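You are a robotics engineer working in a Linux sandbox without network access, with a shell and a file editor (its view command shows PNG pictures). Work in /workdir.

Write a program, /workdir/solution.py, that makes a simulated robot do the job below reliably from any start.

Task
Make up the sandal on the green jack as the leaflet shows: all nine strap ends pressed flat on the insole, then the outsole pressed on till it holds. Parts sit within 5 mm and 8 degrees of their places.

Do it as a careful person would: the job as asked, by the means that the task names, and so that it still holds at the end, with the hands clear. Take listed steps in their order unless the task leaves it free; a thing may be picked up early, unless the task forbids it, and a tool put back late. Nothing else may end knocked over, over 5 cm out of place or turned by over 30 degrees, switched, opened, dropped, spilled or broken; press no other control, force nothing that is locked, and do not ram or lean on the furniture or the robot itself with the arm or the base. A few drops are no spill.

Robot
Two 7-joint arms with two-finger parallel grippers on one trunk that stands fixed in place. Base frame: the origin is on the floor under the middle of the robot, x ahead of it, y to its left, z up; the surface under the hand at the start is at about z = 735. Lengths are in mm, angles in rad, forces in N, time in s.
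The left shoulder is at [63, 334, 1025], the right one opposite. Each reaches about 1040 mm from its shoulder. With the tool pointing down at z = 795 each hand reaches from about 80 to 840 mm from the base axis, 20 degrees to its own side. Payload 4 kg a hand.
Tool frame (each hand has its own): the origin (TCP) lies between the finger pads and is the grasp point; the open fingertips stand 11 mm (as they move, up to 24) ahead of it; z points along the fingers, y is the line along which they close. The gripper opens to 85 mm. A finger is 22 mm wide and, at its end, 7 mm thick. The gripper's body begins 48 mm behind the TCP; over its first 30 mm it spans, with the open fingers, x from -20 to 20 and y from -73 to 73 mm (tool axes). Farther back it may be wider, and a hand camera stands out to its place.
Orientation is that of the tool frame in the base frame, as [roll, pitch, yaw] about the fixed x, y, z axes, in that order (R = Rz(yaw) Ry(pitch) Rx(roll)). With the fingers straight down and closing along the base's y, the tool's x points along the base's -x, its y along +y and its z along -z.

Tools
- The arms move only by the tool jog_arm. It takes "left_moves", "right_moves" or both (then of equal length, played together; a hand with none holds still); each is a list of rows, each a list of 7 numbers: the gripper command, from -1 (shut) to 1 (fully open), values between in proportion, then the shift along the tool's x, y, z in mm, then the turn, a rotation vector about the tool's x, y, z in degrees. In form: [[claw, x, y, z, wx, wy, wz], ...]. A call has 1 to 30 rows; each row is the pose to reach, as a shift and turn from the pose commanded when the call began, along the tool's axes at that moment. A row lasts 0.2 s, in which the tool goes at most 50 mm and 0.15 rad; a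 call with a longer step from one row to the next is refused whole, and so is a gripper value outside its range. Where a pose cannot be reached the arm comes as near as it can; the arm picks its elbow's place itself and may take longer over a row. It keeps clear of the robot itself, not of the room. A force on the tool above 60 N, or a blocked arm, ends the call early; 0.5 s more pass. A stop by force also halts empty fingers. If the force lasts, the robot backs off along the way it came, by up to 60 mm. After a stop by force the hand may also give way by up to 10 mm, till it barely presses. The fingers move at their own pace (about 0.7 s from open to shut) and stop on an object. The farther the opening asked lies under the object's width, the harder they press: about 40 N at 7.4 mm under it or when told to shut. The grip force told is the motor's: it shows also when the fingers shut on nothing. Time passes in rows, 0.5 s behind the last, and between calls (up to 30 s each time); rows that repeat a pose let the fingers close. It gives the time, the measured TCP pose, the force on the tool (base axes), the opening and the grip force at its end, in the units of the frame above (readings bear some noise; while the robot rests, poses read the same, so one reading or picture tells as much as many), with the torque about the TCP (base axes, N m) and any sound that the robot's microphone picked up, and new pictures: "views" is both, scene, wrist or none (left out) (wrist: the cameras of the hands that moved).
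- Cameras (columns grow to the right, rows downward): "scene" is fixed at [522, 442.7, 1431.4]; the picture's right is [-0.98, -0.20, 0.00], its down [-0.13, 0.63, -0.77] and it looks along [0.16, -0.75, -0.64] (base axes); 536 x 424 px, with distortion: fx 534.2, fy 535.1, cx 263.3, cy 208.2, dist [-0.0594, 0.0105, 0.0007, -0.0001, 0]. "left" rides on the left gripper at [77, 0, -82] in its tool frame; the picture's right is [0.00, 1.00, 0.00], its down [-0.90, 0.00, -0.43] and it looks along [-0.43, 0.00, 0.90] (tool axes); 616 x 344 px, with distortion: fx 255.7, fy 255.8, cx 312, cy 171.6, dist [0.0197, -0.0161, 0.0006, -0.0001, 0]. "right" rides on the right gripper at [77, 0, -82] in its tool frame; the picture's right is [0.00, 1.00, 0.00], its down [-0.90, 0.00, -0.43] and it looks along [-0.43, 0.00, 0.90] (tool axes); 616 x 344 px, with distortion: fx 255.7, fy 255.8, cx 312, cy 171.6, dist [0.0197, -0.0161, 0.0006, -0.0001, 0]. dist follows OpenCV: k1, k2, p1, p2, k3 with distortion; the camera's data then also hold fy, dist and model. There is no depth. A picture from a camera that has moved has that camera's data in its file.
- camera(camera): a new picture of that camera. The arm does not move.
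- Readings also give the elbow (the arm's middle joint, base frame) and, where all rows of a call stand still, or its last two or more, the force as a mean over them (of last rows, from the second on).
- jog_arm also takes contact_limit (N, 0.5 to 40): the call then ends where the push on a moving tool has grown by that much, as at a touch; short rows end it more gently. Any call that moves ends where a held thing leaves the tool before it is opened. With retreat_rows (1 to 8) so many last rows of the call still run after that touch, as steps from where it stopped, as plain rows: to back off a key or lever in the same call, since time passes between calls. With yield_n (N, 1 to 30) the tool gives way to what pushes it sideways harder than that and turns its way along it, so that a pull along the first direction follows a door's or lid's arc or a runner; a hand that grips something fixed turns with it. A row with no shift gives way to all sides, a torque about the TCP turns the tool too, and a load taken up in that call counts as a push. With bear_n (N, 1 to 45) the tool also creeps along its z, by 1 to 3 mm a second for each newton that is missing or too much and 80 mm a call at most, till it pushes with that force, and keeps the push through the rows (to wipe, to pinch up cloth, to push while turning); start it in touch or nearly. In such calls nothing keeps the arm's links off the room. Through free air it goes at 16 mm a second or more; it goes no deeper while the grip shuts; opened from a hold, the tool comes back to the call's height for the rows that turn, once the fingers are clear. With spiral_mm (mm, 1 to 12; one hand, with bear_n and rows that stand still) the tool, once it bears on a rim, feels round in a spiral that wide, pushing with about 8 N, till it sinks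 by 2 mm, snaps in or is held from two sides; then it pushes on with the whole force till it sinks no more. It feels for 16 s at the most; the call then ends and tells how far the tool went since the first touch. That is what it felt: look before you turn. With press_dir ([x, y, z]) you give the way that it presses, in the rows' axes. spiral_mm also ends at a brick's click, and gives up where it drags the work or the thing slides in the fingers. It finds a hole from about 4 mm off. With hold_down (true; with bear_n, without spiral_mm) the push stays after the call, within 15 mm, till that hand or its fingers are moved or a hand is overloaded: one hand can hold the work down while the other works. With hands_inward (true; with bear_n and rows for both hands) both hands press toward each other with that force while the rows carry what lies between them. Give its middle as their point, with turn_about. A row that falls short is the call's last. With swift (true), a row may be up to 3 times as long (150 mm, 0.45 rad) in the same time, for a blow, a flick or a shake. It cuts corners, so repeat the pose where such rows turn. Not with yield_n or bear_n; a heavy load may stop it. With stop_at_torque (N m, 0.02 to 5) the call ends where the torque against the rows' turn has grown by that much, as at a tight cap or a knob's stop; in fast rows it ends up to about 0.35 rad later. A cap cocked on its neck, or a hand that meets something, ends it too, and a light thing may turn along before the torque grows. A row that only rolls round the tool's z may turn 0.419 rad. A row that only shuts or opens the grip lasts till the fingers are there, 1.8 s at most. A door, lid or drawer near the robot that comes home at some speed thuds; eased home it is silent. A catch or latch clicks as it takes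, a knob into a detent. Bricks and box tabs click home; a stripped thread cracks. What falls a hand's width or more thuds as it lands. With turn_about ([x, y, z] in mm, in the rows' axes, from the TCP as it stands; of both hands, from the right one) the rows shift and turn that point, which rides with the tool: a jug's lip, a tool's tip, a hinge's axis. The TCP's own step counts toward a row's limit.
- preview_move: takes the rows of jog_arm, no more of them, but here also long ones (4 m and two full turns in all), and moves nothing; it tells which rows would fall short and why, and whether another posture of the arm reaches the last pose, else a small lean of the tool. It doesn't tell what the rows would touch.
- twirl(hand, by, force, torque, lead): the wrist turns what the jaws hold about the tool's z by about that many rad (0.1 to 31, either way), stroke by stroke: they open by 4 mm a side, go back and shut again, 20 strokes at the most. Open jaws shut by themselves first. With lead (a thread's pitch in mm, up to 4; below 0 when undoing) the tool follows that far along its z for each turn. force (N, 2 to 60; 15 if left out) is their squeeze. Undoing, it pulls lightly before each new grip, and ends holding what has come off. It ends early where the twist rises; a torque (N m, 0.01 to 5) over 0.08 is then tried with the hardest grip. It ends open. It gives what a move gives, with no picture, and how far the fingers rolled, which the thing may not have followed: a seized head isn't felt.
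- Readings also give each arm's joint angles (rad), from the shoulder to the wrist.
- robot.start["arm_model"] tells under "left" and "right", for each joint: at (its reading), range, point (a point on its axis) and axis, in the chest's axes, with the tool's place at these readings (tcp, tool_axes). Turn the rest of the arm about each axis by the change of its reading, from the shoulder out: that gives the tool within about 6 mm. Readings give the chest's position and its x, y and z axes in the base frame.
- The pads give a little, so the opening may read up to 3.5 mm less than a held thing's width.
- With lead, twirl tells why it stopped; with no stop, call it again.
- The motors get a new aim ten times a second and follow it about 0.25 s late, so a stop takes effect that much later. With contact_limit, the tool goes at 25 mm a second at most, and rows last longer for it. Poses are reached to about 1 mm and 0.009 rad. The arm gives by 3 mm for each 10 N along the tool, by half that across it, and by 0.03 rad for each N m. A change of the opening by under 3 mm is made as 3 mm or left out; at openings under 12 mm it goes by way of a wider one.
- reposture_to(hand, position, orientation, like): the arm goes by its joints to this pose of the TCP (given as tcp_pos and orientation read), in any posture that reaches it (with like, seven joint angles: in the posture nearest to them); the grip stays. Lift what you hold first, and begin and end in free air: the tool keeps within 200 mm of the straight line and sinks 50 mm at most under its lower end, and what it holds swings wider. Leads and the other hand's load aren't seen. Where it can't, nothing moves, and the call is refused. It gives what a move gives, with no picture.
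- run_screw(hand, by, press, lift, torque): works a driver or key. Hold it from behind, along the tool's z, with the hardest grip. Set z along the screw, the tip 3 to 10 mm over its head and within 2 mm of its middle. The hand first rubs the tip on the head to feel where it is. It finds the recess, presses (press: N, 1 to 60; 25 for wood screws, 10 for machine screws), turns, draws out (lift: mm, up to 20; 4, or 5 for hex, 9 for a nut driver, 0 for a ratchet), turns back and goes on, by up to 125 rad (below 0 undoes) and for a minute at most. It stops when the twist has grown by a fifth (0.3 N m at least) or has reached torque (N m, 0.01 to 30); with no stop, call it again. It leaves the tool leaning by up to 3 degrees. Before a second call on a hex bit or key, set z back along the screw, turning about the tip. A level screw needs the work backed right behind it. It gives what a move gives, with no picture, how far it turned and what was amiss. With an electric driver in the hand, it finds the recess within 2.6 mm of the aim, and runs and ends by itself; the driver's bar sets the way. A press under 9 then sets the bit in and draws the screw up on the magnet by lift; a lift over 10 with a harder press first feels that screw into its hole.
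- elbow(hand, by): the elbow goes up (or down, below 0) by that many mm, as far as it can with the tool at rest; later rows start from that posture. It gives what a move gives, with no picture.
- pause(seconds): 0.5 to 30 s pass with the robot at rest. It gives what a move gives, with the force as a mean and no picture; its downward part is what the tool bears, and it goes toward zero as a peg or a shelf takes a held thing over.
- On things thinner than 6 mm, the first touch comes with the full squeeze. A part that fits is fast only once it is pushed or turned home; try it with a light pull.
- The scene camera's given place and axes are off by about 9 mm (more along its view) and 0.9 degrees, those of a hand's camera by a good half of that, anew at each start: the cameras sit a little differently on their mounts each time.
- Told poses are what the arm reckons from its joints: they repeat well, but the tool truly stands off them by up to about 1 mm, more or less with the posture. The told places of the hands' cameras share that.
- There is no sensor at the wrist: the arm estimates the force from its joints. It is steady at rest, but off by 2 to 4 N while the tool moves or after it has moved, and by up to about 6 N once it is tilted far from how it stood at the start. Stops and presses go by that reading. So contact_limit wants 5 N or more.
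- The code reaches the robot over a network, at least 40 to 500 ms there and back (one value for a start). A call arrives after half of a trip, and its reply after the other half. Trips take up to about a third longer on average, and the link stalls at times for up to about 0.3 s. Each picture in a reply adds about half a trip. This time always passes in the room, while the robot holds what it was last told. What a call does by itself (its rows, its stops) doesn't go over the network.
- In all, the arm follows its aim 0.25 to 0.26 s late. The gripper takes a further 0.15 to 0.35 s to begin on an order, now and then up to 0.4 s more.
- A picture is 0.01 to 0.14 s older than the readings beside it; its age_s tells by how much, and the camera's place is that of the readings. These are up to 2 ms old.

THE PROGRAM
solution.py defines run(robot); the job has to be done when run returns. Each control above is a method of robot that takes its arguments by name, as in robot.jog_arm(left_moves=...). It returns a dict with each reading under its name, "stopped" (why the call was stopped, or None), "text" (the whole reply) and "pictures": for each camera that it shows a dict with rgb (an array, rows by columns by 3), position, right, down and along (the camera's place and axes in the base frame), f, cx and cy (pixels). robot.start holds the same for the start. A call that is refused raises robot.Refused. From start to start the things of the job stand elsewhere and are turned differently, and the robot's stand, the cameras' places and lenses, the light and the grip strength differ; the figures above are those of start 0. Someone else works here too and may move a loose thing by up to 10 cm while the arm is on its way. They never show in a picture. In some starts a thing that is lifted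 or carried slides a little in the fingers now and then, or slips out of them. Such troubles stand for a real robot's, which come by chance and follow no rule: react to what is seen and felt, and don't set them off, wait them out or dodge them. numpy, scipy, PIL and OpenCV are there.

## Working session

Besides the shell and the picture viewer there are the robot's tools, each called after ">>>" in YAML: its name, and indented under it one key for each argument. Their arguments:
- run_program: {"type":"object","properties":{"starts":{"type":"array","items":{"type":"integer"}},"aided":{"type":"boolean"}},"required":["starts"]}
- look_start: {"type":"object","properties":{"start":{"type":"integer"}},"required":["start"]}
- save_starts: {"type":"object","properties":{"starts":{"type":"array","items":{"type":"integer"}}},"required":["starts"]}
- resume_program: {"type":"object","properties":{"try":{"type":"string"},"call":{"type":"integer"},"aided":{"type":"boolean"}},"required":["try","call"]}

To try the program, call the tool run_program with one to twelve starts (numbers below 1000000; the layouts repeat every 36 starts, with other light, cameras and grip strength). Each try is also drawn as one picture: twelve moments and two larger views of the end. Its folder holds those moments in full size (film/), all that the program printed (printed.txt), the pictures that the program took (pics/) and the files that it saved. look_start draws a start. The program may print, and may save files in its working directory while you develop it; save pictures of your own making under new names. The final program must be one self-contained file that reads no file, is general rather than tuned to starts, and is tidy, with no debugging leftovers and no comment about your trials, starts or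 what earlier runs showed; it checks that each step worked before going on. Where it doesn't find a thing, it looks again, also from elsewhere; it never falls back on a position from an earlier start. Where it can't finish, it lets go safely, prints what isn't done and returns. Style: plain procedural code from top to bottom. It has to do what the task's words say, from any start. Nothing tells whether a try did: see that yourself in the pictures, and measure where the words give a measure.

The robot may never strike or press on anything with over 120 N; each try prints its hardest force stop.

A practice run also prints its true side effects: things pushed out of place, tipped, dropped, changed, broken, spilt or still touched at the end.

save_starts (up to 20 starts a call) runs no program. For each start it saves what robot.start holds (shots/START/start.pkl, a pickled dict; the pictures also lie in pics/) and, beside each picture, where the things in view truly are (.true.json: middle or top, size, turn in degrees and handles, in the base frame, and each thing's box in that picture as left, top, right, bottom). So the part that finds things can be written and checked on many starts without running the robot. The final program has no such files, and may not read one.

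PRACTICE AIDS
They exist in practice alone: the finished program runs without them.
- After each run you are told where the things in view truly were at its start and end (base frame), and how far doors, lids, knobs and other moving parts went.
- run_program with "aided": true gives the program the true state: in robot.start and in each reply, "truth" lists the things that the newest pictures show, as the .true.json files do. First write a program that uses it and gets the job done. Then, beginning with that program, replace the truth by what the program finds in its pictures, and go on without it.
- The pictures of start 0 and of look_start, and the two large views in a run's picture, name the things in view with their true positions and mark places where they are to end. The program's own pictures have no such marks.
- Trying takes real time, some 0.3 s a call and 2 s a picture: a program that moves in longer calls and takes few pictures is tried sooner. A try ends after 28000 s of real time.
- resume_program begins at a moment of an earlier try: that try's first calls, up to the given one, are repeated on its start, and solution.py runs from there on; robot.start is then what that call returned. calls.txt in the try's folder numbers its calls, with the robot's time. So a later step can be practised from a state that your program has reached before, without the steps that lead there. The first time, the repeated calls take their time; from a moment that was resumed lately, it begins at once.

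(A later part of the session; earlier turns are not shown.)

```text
truly, at the end (base frame, mm): moulded upper middle [623.0, -111.0, 819.0], turned 6.0 degrees; drilled last middle [622.0, -109.0, 816.0], turned 6.0 degrees; cemented insole middle [622.0, -110.0, 850.0], turned 6.0 degrees; filled outsole middle [622.0, -110.0, 860.0], turned 6.0 degrees; polishing cloth middle [534.0, 323.0, 755.0], its own corners [[501.0, 438.0, 738.0], [531.0, 340.0, 736.0], [635.0, 225.0, 736.0], [484.0, 358.0, 748.0]], 20% lying open; wax stick middle [648.0, 536.0, 764.0], turned -84.0 degrees; left tread sole middle [626.0, -511.0, 742.0], turned 6.0 degrees; left footbed middle [616.0, -412.0, 750.0], turned 6.0 degrees; small punch middle [306.0, 834.0, 765.0], turned -84.0 degrees; rib rest middle [616.0, -412.0, 741.0], turned 6.0 degrees; small punch middle [349.0, 838.0, 765.0], turned -84.0 degrees; cream jar middle [642.0, 606.0, 755.0], turned 96.0 degrees; peg block middle [510.0, -252.0, 753.0], turned 23.0 degrees; medium punch middle [393.0, 842.0, 765.0], turned -84.0 degrees; shoe brush middle [632.0, 705.0, 752.0], turned -84.0 degrees; punch rack middle [326.0, 856.0, 746.0], turned -84.0 degrees
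truly, parts that move: sixth strap end turns from 0 (shut) to 125 (open) degrees: 125 at the start, -0.7 to 125 on the way, 0.2 at the end; seventh strap end turns from 0 (shut) to 125 (open) degrees: 125 at the start, -0.5 to 125 on the way, 0.2 at the end; second strap end turns from 0 (shut) to 125 (open) degrees: 125 at the start, -0.2 to 125 on the way, 0.2 at the end; third strap end turns from 0 (shut) to 125 (open) degrees: 125 at the start, -0.7 to 125 on the way, 0.2 at the end; fifth strap end turns from 0 (shut) to 125 (open) degrees: 125 at the start, -0.4 to 125 on the way, 0.2 at the end; first strap end turns from 0 (shut) to 125 (open) degrees: 125 at the start, -0.9 to 125 on the way, 0.2 at the end; fourth strap end turns from 0 (shut) to 125 (open) degrees: 125 at the start, -0.8 to 125 on the way, 0.2 at the end; ninth strap end turns from 0 (shut) to 125 (open) degrees: 125 at the start, -0.5 to 125 on the way, 0.2 at the end
The sandal is made up.

start 3028: the program ran to its end; ended at 443 s after 231 calls; force stops 0; side effects: none; picture: runs/046_start3028/film.png
truly, at the start (base frame, mm): moulded upper middle [540.0, -59.0, 770.0], turned 27.0 degrees; drilled last middle [577.0, -268.0, 786.0], turned 33.0 degrees; cemented insole middle [753.0, -289.0, 749.0], turned -68.0 degrees; filled outsole middle [821.0, -36.0, 742.0], turned 105.0 degrees; ninth strap end middle [534.0, -45.0, 827.0], turned to 125.0 degrees (shut 0.0, open 125.0); first strap end middle [560.0, -26.0, 811.0], turned to 125.0 degrees (shut 0.0, open 125.0); second strap end middle [579.0, -17.0, 800.0], turned to 125.0 degrees (shut 0.0, open 125.0); third strap end middle [599.0, -10.0, 787.0], turned to 125.0 degrees (shut 0.0, open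 125.0); eighth strap end middle [551.0, -103.0, 806.0], turned to 125.0 degrees (shut 0.0, open 125.0); toe rest middle [560.0, 3.0, 753.0], turned 0.0 degrees; seventh strap end middle [586.0, -89.0, 783.0], turned to 124.7 degrees (shut 0.0, open 125.0); fourth strap end middle [621.0, -25.0, 770.0], turned to 125.0 degrees (shut 0.0, open 125.0); sixth strap end middle [604.0, -75.0, 773.0], turned to 125.0 degrees (shut 0.0, open 125.0); fifth strap end middle [617.0, -54.0, 768.0], turned to 125.0 degrees (shut 0.0, open 125.0); peg block middle [558.0, -281.0, 753.0], turned 33.0 degrees; polishing cloth middle [615.0, 316.0, 755.0], its own corners [[590.0, 433.0, 738.0], [613.0, 333.0, 736.0], [708.0, 211.0, 736.0], [567.0, 354.0, 748.0]], 20% lying open
truly, at the end (base frame, mm): moulded upper middle [540.0, -59.0, 770.0], turned 27.0 degrees; drilled last middle [577.0, -268.0, 786.0], turned 33.0 degrees; cemented insole middle [753.0, -289.0, 749.0], turned -68.0 degrees; filled outsole middle [737.0, -27.0, 742.0], turned 170.0 degrees; left tread sole middle [644.0, -523.0, 742.0], turned 1.0 degrees; peg block middle [558.0, -281.0, 753.0], turned 33.0 degrees; left footbed middle [642.0, -423.0, 750.0], turned 1.0 degrees; rib rest middle [641.0, -423.0, 741.0], turned 1.0 degrees; polishing cloth middle [615.0, 316.0, 755.0], its own corners [[590.0, 433.0, 738.0], [613.0, 333.0, 736.0], [708.0, 211.0, 736.0], [567.0, 354.0, 748.0]], 20% lying open
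truly, parts that move: ninth strap end turns from 0 (shut) to 125 (open) degrees: 125 at the start, 125 to 125 on the way, 125 at the end; first strap end turns from 0 (shut) to 125 (open) degrees: 125 at the start, 125 to 125 on the way, 125 at the end; second strap end turns from 0 (shut) to 125 (open) degrees: 125 at the start, 125 to 125 on the way, 125 at the end; third strap end turns from 0 (shut) to 125 (open) degrees: 125 at the start, 125 to 125 on the way, 125 at the end; eighth strap end turns from 0 (shut) to 125 (open) degrees: 125 at the start, 125 to 125 on the way, 125 at the end; seventh strap end turns from 0 (shut) to 125 (open) degrees: 124.7 at the start, 124.7 to 124.7 on the way, 124.7 at the end; fourth strap end turns from 0 (shut) to 125 (open) degrees: 125 at the start, 125 to 125 on the way, 125 at the end; sixth strap end turns from 0 (shut) to 125 (open) degrees: 125 at the start, 125 to 125 on the way, 125 at the end
Stopped: the outsole was not found. Not done: upper on the jack, last on the pin, insole on the last, strap ends flat, outsole pressed on.

start 3029: the program ran to its end; ended at 608 s after 311 calls; force stops 0; side effects: none; picture: runs/046_start3029/film.png
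truly, at the start (base frame, mm): moulded upper middle [533.0, 36.0, 765.0], turned 11.0 degrees; drilled last middle [526.0, -292.0, 786.0], turned 1.0 degrees; cemented insole middle [681.0, -358.0, 749.0], turned -67.0 degrees; filled outsole middle [770.0, -103.0, 742.0], turned -86.0 degrees; eighth strap end middle [504.0, 58.0, 810.0], turned to 125.0 degrees (shut 0.0, open 125.0); seventh strap end middle [547.0, 64.0, 812.0], turned to 125.0 degrees (shut 0.0, open 125.0); sixth strap end middle [571.0, 70.0, 806.0], turned to 125.0 degrees (shut 0.0, open 125.0); fifth strap end middle [590.0, 79.0, 792.0], turned to 125.0 degrees (shut 0.0, open 125.0); ninth strap end middle [497.0, 80.0, 750.0], turned to 125.0 degrees (shut 0.0, open 125.0); first strap end middle [532.0, 88.0, 744.0], turned to 123.2 degrees (shut 0.0, open 125.0); fourth strap end middle [601.0, 91.0, 767.0], turned to 125.0 degrees (shut 0.0, open 125.0); second strap end middle [554.0, 93.0, 743.0], turned to 125.0 degrees (shut 0.0, open 125.0); third strap end middle [579.0, 96.0, 745.0], turned to 125.0 degrees (shut 0.0, open 125.0); toe rest middle [539.0, -44.0, 753.0], turned 24.0 degrees; peg block middle [503.0, -293.0, 753.0], turned 1.0 degrees; polishing cloth middle [592.0, 236.0, 755.0], its own corners [[577.0, 355.0, 738.0], [592.0, 253.0, 736.0], [677.0, 124.0, 736.0], [548.0, 278.0, 748.0]], 20% lying open
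truly, at the end (base frame, mm): moulded upper middle [614.0, -208.0, 819.0], turned -3.0 degrees; drilled last middle [613.0, -205.0, 816.0], turned -3.0 degrees; cemented insole middle [613.0, -207.0, 850.0], turned -4.0 degrees; filled outsole middle [613.0, -207.0, 860.0], turned -4.0 degrees; left footbed middle [561.0, -503.0, 750.0], turned -3.0 degrees; rib rest middle [560.0, -503.0, 741.0], turned -3.0 degrees; left tread sole middle [555.0, -603.0, 742.0], turned -3.0 degrees; peg block middle [503.0, -292.0, 753.0], turned 1.0 degrees; ninth strap end middle [589.0, -187.0, 854.0], turned to 0.2 degrees (shut 0.0, open 125.0); left toe strap middle [690.0, -505.0, 759.0], turned -3.0 degrees
truly, parts that move: eighth strap end turns from 0 (shut) to 125 (open) degrees: 125 at the start, -0.5 to 125.1 on the way, 0.2 at the end; seventh strap end turns from 0 (shut) to 125 (open) degrees: 125 at the start, -0.3 to 125 on the way, 0.2 at the end; sixth strap end turns from 0 (shut) to 125 (open) degrees: 125 at the start, -0.6 to 125 on the way, 0.2 at the end; fifth strap end turns from 0 (shut) to 125 (open) degrees: 125 at the start, -0.5 to 125 on the way, 0.2 at the end; ninth strap end turns from 0 (shut) to 125 (open) degrees: 125 at the start, -0.4 to 125 on the way, 0.2 at the end; first strap end turns from 0 (shut) to 125 (open) degrees: 123.2 at the start, -0.6 to 123.3 on the way, 0.2 at the end; fourth strap end turns from 0 (shut) to 125 (open) degrees: 125 at the start, -0.8 to 125 on the way, 0.2 at the end; second strap end turns from 0 (shut) to 125 (open) degrees: 125 at the start, -0.4 to 125 on the way, 0.2 at the end
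The sandal is made up.

start 3030: the program ran to its end; ended at 560 s after 326 calls; force stops 0; side effects: none; picture: runs/046_start3030/film.png
truly, at the start (base frame, mm): moulded upper middle [530.0, -85.0, 781.0], turned 62.0 degrees; drilled last middle [535.0, -360.0, 786.0], turned 14.0 degrees; cemented insole middle [768.0, -361.0, 749.0], turned -99.0 degrees; filled outsole middle [795.0, -67.0, 742.0], turned -107.0 degrees; second strap end middle [512.0, -37.0, 822.0], turned to 125.0 degrees (shut 0.0, open 125.0); first strap end middle [501.0, -58.0, 822.0], turned to 125.0 degrees (shut 0.0, open 125.0); third strap end middle [528.0, -18.0, 822.0], turned to 125.0 degrees (shut 0.0, open 125.0); ninth strap end middle [488.0, -92.0, 823.0], turned to 125.0 degrees (shut 0.0, open 125.0); fourth strap end middle [558.0, -12.0, 822.0], turned to 125.0 degrees (shut 0.0, open 125.0); fifth strap end middle [575.0, -38.0, 822.0], turned to 125.0 degrees (shut 0.0, open 125.0); sixth strap end middle [577.0, -63.0, 822.0], turned to 125.0 degrees (shut 0.0, open 125.0); seventh strap end middle [569.0, -86.0, 822.0], turned to 125.0 degrees (shut 0.0, open 125.0); eighth strap end middle [545.0, -123.0, 823.0], turned to 125.0 degrees (shut 0.0, open 125.0); peg block middle [513.0, -366.0, 753.0], turned 14.0 degrees; toe rest middle [586.0, -89.0, 753.0], turned 13.0 degrees; left footbed middle [569.0, -499.0, 750.0], turned -5.0 degrees
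truly, at the end (base frame, mm): moulded upper middle [632.0, -205.0, 820.0], turned -6.0 degrees; drilled last middle [630.0, -202.0, 816.0], turned -5.0 degrees; cemented insole middle [631.0, -204.0, 850.0], turned -6.0 degrees; filled outsole middle [631.0, -204.0, 860.0], turned -5.0 degrees; peg block middle [513.0, -367.0, 753.0], turned 14.0 degrees; left footbed middle [569.0, -499.0, 750.0], turned -5.0 degrees; rib rest middle [568.0, -498.0, 741.0], turned -5.0 degrees; left tread sole middle [560.0, -598.0, 742.0], turned -5.0 degrees; left toe strap middle [698.0, -505.0, 759.0], turned -5.0 degrees
truly, parts that move: second strap end turns from 0 (shut) to 125 (open) degrees: 125 at the start, -0.5 to 125 on the way, 0.1 at the end; first strap end turns from 0 (shut) to 125 (open) degrees: 125 at the start, -0.7 to 125 on the way, 0.2 at the end; third strap end turns from 0 (shut) to 125 (open) degrees: 125 at the start, -0.7 to 125 on the way, 0.1 at the end; ninth strap end turns from 0 (shut) to 125 (open) degrees: 125 at the start, -0.6 to 125 on the way, 0.2 at the end; fourth strap end turns from 0 (shut) to 125 (open) degrees: 125 at the start, -0.7 to 125 on the way, 0.1 at the end; fifth strap end turns from 0 (shut) to 125 (open) degrees: 125 at the start, -0.6 to 125 on the way, 0.2 at the end; sixth strap end turns from 0 (shut) to 125 (open) degrees: 125 at the start, -0.6 to 125 on the way, 0.2 at the end; seventh strap end turns from 0 (shut) to 125 (open) degrees: 125 at the start, -0.5 to 125 on the way, 0.2 at the end
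The sandal is made up.

start 3031: the program ran to its end; ended at 563 s after 309 calls; force stops 0; side effects: none; picture: runs/046_start3031/film.png
truly, at the start (base frame, mm): moulded upper middle [586.0, 19.0, 769.0], turned -18.0 degrees; drilled last middle [590.0, -352.0, 786.0], turned -24.0 degrees; cemented insole middle [745.0, -393.0, 749.0], turned -98.0 degrees; filled outsole middle [753.0, -89.0, 742.0], turned -81.0 degrees; ninth strap end middle [572.0, 59.0, 811.0], turned to 125.0 degrees (shut 0.0, open 125.0); eighth strap end middle [552.0, -2.0, 811.0], turned to 125.0 degrees (shut 0.0, open 125.0); first strap end middle [608.0, 52.0, 810.0], turned to 125.0 degrees (shut 0.0, open 125.0); seventh strap end middle [592.0, -19.0, 810.0], turned to 125.0 degrees (shut 0.0, open 125.0); second strap end middle [630.0, 45.0, 810.0], turned to 125.0 degrees (shut 0.0, open 125.0); sixth strap end middle [617.0, -23.0, 810.0], turned to 125.0 degrees (shut 0.0, open 125.0); third strap end middle [652.0, 33.0, 810.0], turned to 125.0 degrees (shut 0.0, open 125.0); fifth strap end middle [641.0, -16.0, 810.0], turned to 125.0 degrees (shut 0.0, open 125.0); fourth strap end middle [663.0, 4.0, 810.0], turned to 125.0 degrees (shut 0.0, open 125.0); left footbed middle [554.0, -502.0, 750.0], turned -4.0 degrees; rib rest middle [554.0, -501.0, 741.0], turned -4.0 degrees; peg block middle [568.0, -343.0, 753.0], turned -24.0 degrees
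truly, at the end (base frame, mm): moulded upper middle [613.0, -206.0, 819.0], turned -4.0 degrees; drilled last middle [611.0, -204.0, 816.0], turned -4.0 degrees; cemented insole middle [611.0, -205.0, 850.0], turned -4.0 degrees; filled outsole middle [611.0, -205.0, 860.0], turned -4.0 degrees; left footbed middle [554.0, -502.0, 750.0], turned -4.0 degrees; rib rest middle [554.0, -501.0, 741.0], turned -4.0 degrees; left tread sole middle [547.0, -601.0, 742.0], turned -4.0 degrees; peg block middle [568.0, -343.0, 753.0], turned -24.0 degrees; left toe strap middle [684.0, -506.0, 759.0], turned -4.0 degrees; ninth strap end middle [588.0, -185.0, 854.0], turned to 0.2 degrees (shut 0.0, open 125.0)
truly, parts that move: ninth strap end turns from 0 (shut) to 125 (open) degrees: 125 at the start, -0.6 to 125 on the way, 0.2 at the end; eighth strap end turns from 0 (shut) to 125 (open) degrees: 125 at the start, -0.6 to 125.3 on the way, 0.2 at the end; first strap end turns from 0 (shut) to 125 (open) degrees: 125 at the start, -0.8 to 125 on the way, 0.2 at the end; seventh strap end turns from 0 (shut) to 125 (open) degrees: 125 at the start, -0.5 to 125 on the way, 0.2 at the end; second strap end turns from 0 (shut) to 125 (open) degrees: 125 at the start, -0.7 to 125 on the way, 0.2 at the end; sixth strap end turns from 0 (shut) to 125 (open) degrees: 125 at the start, -0.6 to 125 on the way, 0.2 at the end; third strap end turns from 0 (shut) to 125 (open) degrees: 125 at the start, -0.4 to 125 on the way, 0.2 at the end; fifth strap end turns from 0 (shut) to 125 (open) degrees: 125 at the start, -0.5 to 125 on the way, 0.2 at the end
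The sandal is made up.

start 3032: the program ran to its end; ended at 543 s after 315 calls; force stops 0; side effects: none; picture: runs/046_start3032/film.png
truly, at the start (base frame, mm): moulded upper middle [484.0, -31.0, 781.0], turned 150.0 degrees; drilled last middle [669.0, -271.0, 786.0], turned -29.0 degrees; cemented insole middle [786.0, -222.0, 749.0], turned -83.0 degrees; filled outsole middle [679.0, 42.0, 742.0], turned -81.0 degrees; fifth strap end middle [438.0, 15.0, 822.0], turned to 125.0 degrees (shut 0.0, open 125.0); sixth strap end middle [463.0, 16.0, 822.0], turned to 125.0 degrees (shut 0.0, open 125.0); seventh strap end middle [486.0, 8.0, 822.0], turned to 125.0 degrees (shut 0.0, open 125.0); fourth strap end middle [412.0, -1.0, 822.0], turned to 125.0 degrees (shut 0.0, open 125.0); third strap end middle [416.0, -31.0, 822.0], turned to 125.0 degrees (shut 0.0, open 125.0); eighth strap end middle [522.0, -17.0, 823.0], turned to 125.0 degrees (shut 0.0, open 125.0); second strap end middle [436.0, -47.0, 822.0], turned to 125.0 degrees (shut 0.0, open 125.0); first strap end middle [456.0, -59.0, 822.0], turned to 125.0 degrees (shut 0.0, open 125.0); ninth strap end middle [489.0, -73.0, 823.0], turned to 125.0 degrees (shut 0.0, open 125.0); toe rest middle [516.0, 1.0, 753.0], turned 28.0 degrees; polishing cloth middle [522.0, 316.0, 755.0], its own corners [[487.0, 430.0, 738.0], [518.0, 333.0, 736.0], [625.0, 220.0, 736.0], [471.0, 350.0, 748.0]], 20% lying open; peg block middle [649.0, -261.0, 753.0], turned -29.0 degrees
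truly, at the end (base frame, mm): moulded upper middle [619.0, -118.0, 819.0], turned 7.0 degrees; drilled last middle [618.0, -115.0, 816.0], turned 6.0 degrees; filled outsole middle [615.0, -117.0, 860.0], turned 6.0 degrees; polishing cloth middle [522.0, 316.0, 755.0], its own corners [[487.0, 430.0, 738.0], [518.0, 333.0, 736.0], [625.0, 220.0, 736.0], [471.0, 350.0, 748.0]], 20% lying open; wax stick middle [632.0, 531.0, 764.0], turned -83.0 degrees; cream jar middle [624.0, 600.0, 755.0], turned 97.0 degrees; left footbed middle [617.0, -417.0, 750.0], turned 7.0 degrees; rib rest middle [617.0, -417.0, 741.0], turned 7.0 degrees; left tread sole middle [629.0, -517.0, 742.0], turned 7.0 degrees; shoe brush middle [613.0, 700.0, 752.0], turned -83.0 degrees
truly, parts that move: fifth strap end turns from 0 (shut) to 125 (open) degrees: 125 at the start, -0.5 to 125 on the way, 0.2 at the end; sixth strap end turns from 0 (shut) to 125 (open) degrees: 125 at the start, -0.7 to 125 on the way, 0.2 at the end; seventh strap end turns from 0 (shut) to 125 (open) degrees: 125 at the start, -0.7 to 125 on the way, 0.2 at the end; fourth strap end turns from 0 (shut) to 125 (open) degrees: 125 at the start, -0.5 to 125 on the way, 0.2 at the end; third strap end turns from 0 (shut) to 125 (open) degrees: 125 at the start, -0.2 to 125 on the way, 0.2 at the end; eighth strap end turns from 0 (shut) to 125 (open) degrees: 125 at the start, -0.7 to 125 on the way, 0.2 at the end; second strap end turns from 0 (shut) to 125 (open) degrees: 125 at the start, -0.3 to 125 on the way, 0.2 at the end; first strap end turns from 0 (shut) to 125 (open) degrees: 125 at the start, -0.5 to 125 on the way, 0.2 at the end
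The sandal is made up.

start 3033: the program ran to its end; ended at 588 s after 315 calls; force stops 0; side effects: none; picture: runs/046_start3033/film.png
truly, at the start (base frame, mm): moulded upper middle [516.0, -135.0, 766.0], turned -122.0 degrees; drilled last middle [534.0, -333.0, 786.0], turned -25.0 degrees; cemented insole middle [782.0, -316.0, 749.0], turned -89.0 degrees; filled outsole middle [745.0, -133.0, 742.0], turned -73.0 degrees; ninth strap end middle [507.0, -121.0, 823.0], turned to 125.0 degrees (shut 0.0, open 125.0); eighth strap end middle [485.0, -87.0, 774.0], turned to 125.0 degrees (shut 0.0, open 125.0); first strap end middle [492.0, -153.0, 814.0], turned to 125.0 degrees (shut 0.0, open 125.0); toe rest middle [578.0, -69.0, 753.0], turned 10.0 degrees; second strap end middle [480.0, -172.0, 806.0], turned to 125.0 degrees (shut 0.0, open 125.0); polishing cloth middle [498.0, 210.0, 755.0], its own corners [[456.0, 322.0, 738.0], [494.0, 227.0, 736.0], [608.0, 121.0, 736.0], [446.0, 241.0, 748.0]], 20% lying open; seventh strap end middle [463.0, -120.0, 755.0], turned to 125.0 degrees (shut 0.0, open 125.0); third strap end middle [467.0, -190.0, 794.0], turned to 125.0 degrees (shut 0.0, open 125.0); peg block middle [513.0, -324.0, 753.0], turned -25.0 degrees; sixth strap end middle [453.0, -142.0, 750.0], turned to 125.0 degrees (shut 0.0, open 125.0); fifth strap end middle [447.0, -166.0, 753.0], turned to 125.0 degrees (shut 0.0, open 125.0); fourth strap end middle [449.0, -191.0, 769.0], turned to 125.0 degrees (shut 0.0, open 125.0)
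truly, at the end (base frame, mm): moulded upper middle [625.0, -214.0, 819.0], turned 11.0 degrees; drilled last middle [623.0, -212.0, 816.0], turned 11.0 degrees; cemented insole middle [624.0, -213.0, 850.0], turned 11.0 degrees; filled outsole middle [624.0, -213.0, 860.0], turned 11.0 degrees; small punch middle [271.0, 708.0, 765.0], turned -80.0 degrees; medium punch middle [314.0, 716.0, 765.0], turned -80.0 degrees; cream jar middle [581.0, 501.0, 755.0], turned 100.0 degrees; shoe brush middle [563.0, 599.0, 752.0], turned -80.0 degrees; punch rack middle [245.0, 724.0, 746.0], turned -80.0 degrees; wax stick middle [594.0, 432.0, 764.0], turned -80.0 degrees; peg block middle [513.0, -324.0, 753.0], turned -25.0 degrees; left footbed middle [643.0, -515.0, 750.0], turned 10.0 degrees; rib rest middle [642.0, -515.0, 741.0], turned 10.0 degrees; polishing cloth middle [498.0, 210.0, 755.0], its own corners [[456.0, 322.0, 738.0], [494.0, 227.0, 736.0], [608.0, 121.0, 736.0], [446.0, 241.0, 748.0]], 20% lying open; left tread sole middle [661.0, -613.0, 742.0], turned 10.0 degrees
truly, parts that move: ninth strap end turns from 0 (shut) to 125 (open) degrees: 125 at the start, -0 to 125 on the way, 0.2 at the end; eighth strap end turns from 0 (shut) to 125 (open) degrees: 125 at the start, -0.5 to 125 on the way, 0.2 at the end; first strap end turns from 0 (shut) to 125 (open) degrees: 125 at the start, -0.8 to 125 on the way, 0.2 at the end; second strap end turns from 0 (shut) to 125 (open) degrees: 125 at the start, -0.3 to 125 on the way, 0.2 at the end; seventh strap end turns from 0 (shut) to 125 (open) degrees: 125 at the start, -0.5 to 125 on the way, 0.2 at the end; third strap end turns from 0 (shut) to 125 (open) degrees: 125 at the start, -0.5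 to 125 on the way, 0.2 at the end; sixth strap end turns from 0 (shut) to 125 (open) degrees: 125 at the start, -0.7 to 125 on the way, 0.2 at the end; fifth strap end turns from 0 (shut) to 125 (open) degrees: 125 at the start, -0.6 to 125 on the way, 0.2 at the end
The sandal is made up.

start 3034: the program ran to its end; ended at 514 s after 306 calls; force stops 0; side effects: none; picture: runs/046_start3034/film.png
truly, at the start (base frame, mm): moulded upper middle [437.0, -59.0, 769.0], turned -136.0 degrees; drilled last middle [599.0, -289.0, 786.0], turned 29.0 degrees; cemented insole middle [790.0, -203.0, 749.0], turned -94.0 degrees; filled outsole middle [696.0, -8.0, 742.0], turned 101.0 degrees; ninth strap end middle [443.0, -70.0, 827.0], turned to 125.0 degrees (shut 0.0, open 125.0); eighth strap end middle [412.0, -19.0, 803.0], turned to 125.0 degrees (shut 0.0, open 125.0); first strap end middle [423.0, -96.0, 809.0], turned to 125.0 degrees (shut 0.0, open 125.0); seventh strap end middle [385.0, -42.0, 778.0], turned to 125.0 degrees (shut 0.0, open 125.0); second strap end middle [409.0, -110.0, 797.0], turned to 125.0 degrees (shut 0.0, open 125.0); sixth strap end middle [372.0, -60.0, 767.0], turned to 125.0 degrees (shut 0.0, open 125.0); third strap end middle [392.0, -121.0, 782.0], turned to 125.0 degrees (shut 0.0, open 125.0); fifth strap end middle [365.0, -83.0, 761.0], turned to 125.0 degrees (shut 0.0, open 125.0); toe rest middle [550.0, -37.0, 753.0], turned 4.0 degrees; fourth strap end middle [369.0, -113.0, 764.0], turned to 125.0 degrees (shut 0.0, open 125.0); polishing cloth middle [554.0, 278.0, 755.0], its own corners [[524.0, 394.0, 738.0], [551.0, 295.0, 736.0], [652.0, 177.0, 736.0], [505.0, 314.0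, 748.0]], 20% lying open; peg block middle [580.0, -300.0, 753.0], turned 29.0 degrees
truly, at the end (base frame, mm): moulded upper middle [630.0, -159.0, 819.0], turned 5.0 degrees; drilled last middle [628.0, -157.0, 816.0], turned 5.0 degrees; cemented insole middle [628.0, -157.0, 850.0], turned 5.0 degrees; filled outsole middle [628.0, -157.0, 860.0], turned 5.0 degrees; medium punch middle [428.0, 801.0, 765.0], turned -86.0 degrees; left footbed middle [614.0, -459.0, 750.0], turned 4.0 degrees; left tread sole middle [621.0, -559.0, 742.0], turned 4.0 degrees; polishing cloth middle [554.0, 278.0, 755.0], its own corners [[524.0, 394.0, 738.0], [551.0, 295.0, 736.0], [652.0, 177.0, 736.0], [505.0, 314.0, 748.0]], 20% lying open; punch rack middle [361.0, 817.0, 746.0], turned -86.0 degrees; peg block middle [580.0, -300.0, 753.0], turned 29.0 degrees; wax stick middle [674.0, 487.0, 764.0], turned -86.0 degrees; cream jar middle [669.0, 557.0, 755.0], turned 94.0 degrees
truly, parts that move: ninth strap end turns from 0 (shut) to 125 (open) degrees: 125 at the start, -0.5 to 125.1 on the way, 0.2 at the end; eighth strap end turns from 0 (shut) to 125 (open) degrees: 125 at the start, -0.8 to 125 on the way, 0.2 at the end; first strap end turns from 0 (shut) to 125 (open) degrees: 125 at the start, -0.7 to 125 on the way, 0.2 at the end; seventh strap end turns from 0 (shut) to 125 (open) degrees: 125 at the start, -1 to 125 on the way, 0.2 at the end; second strap end turns from 0 (shut) to 125 (open) degrees: 125 at the start, -0.5 to 125 on the way, 0.2 at the end; sixth strap end turns from 0 (shut) to 125 (open) degrees: 125 at the start, -0.7 to 125 on the way, 0.2 at the end; third strap end turns from 0 (shut) to 125 (open) degrees: 125 at the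 start, -0.3 to 125 on the way, 0.2 at the end; fifth strap end turns from 0 (shut) to 125 (open) degrees: 125 at the start, -0.6 to 125 on the way, 0.2 at the end
The sandal is made up.

start 3035: the program ran to its end; ended at 582 s after 329 calls; force stops 0; side effects: none; picture: runs/046_start3035/film.png
truly, at the start (base frame, mm): moulded upper middle [496.0, -87.0, 769.0], turned -87.0 degrees; drilled last middle [682.0, -300.0, 786.0], turned 24.0 degrees; cemented insole middle [775.0, -127.0, 749.0], turned -72.0 degrees; filled outsole middle [725.0, 39.0, 742.0], turned -72.0 degrees; eighth strap end middle [464.0, -62.0, 811.0], turned to 125.0 degrees (shut 0.0, open 125.0); ninth strap end middle [528.0, -59.0, 811.0], turned to 125.0 degrees (shut 0.0, open 125.0); fourth strap end middle [509.0, -163.0, 810.0], turned to 125.0 degrees (shut 0.0, open 125.0); seventh strap end middle [462.0, -106.0, 810.0], turned to 125.0 degrees (shut 0.0, open 125.0); fifth strap end middle [482.0, -150.0, 810.0], turned to 125.0 degrees (shut 0.0, open 125.0); first strap end middle [535.0, -95.0, 810.0], turned to 125.0 degrees (shut 0.0, open 125.0); sixth strap end middle [468.0, -130.0, 810.0], turned to 125.0 degrees (shut 0.0, open 125.0); third strap end middle [533.0, -143.0, 810.0], turned to 125.0 degrees (shut 0.0, open 125.0); second strap end middle [536.0, -118.0, 810.0], turned to 125.0 degrees (shut 0.0, open 125.0); toe rest middle [574.0, 20.0, 753.0], turned 11.0 degrees; polishing cloth middle [490.0, 298.0, 755.0], its own corners [[446.0, 410.0, 738.0], [485.0, 315.0, 736.0], [601.0, 211.0, 736.0], [437.0, 328.0, 748.0]], 20% lying open; peg block middle [661.0, -310.0, 753.0], turned 24.0 degrees
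truly, at the end (base frame, mm): moulded upper middle [622.0, -125.0, 819.0], turned 12.0 degrees; drilled last middle [620.0, -123.0, 816.0], turned 11.0 degrees; filled outsole middle [621.0, -124.0, 860.0], turned 11.0 degrees; wax stick middle [582.0, 522.0, 764.0], turned -79.0 degrees; cream jar middle [569.0, 591.0, 755.0], turned 101.0 degrees; polishing cloth middle [490.0, 298.0, 755.0], its own corners [[446.0, 410.0, 738.0], [485.0, 315.0, 736.0], [601.0, 211.0, 736.0], [437.0, 328.0, 748.0]], 20% lying open; small punch middle [254.0, 793.0, 765.0], turned -79.0 degrees; shoe brush middle [549.0, 689.0, 752.0], turned -79.0 degrees; medium punch middle [298.0, 801.0, 765.0], turned -79.0 degrees; small punch middle [211.0, 784.0, 765.0], turned -79.0 degrees; punch rack middle [229.0, 808.0, 746.0], turned -79.0 degrees; left footbed middle [646.0, -424.0, 750.0], turned 11.0 degrees; rib rest middle [646.0, -424.0, 741.0], turned 11.0 degrees; left tread sole middle [666.0, -522.0, 742.0], turned 11.0 degrees
truly, parts that move: eighth strap end turns from 0 (shut) to 125 (open) degrees: 125 at the start, -0.4 to 127.6 on the way, 0.2 at the end; ninth strap end turns from 0 (shut) to 125 (open) degrees: 125 at the start, -0.1 to 125 on the way, 0.2 at the end; fourth strap end turns from 0 (shut) to 125 (open) degrees: 125 at the start, -0.6 to 125 on the way, 0.2 at the end; seventh strap end turns from 0 (shut) to 125 (open) degrees: 125 at the start, -0.4 to 125 on the way, 0.2 at the end; fifth strap end turns from 0 (shut) to 125 (open) degrees: 125 at the start, -0.6 to 125 on the way, 0.2 at the end; first strap end turns from 0 (shut) to 125 (open) degrees: 125 at the start, -0.8 to 125 on the way, 0.2 at the end; sixth strap end turns from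 0 (shut) to 125 (open) degrees: 125 at the start, -0.7 to 125 on the way, 0.2 at the end; third strap end turns from 0 (shut) to 125 (open) degrees: 125 at the start, -0.3 to 125 on the way, 0.2 at the end
The sandal is made up.
```

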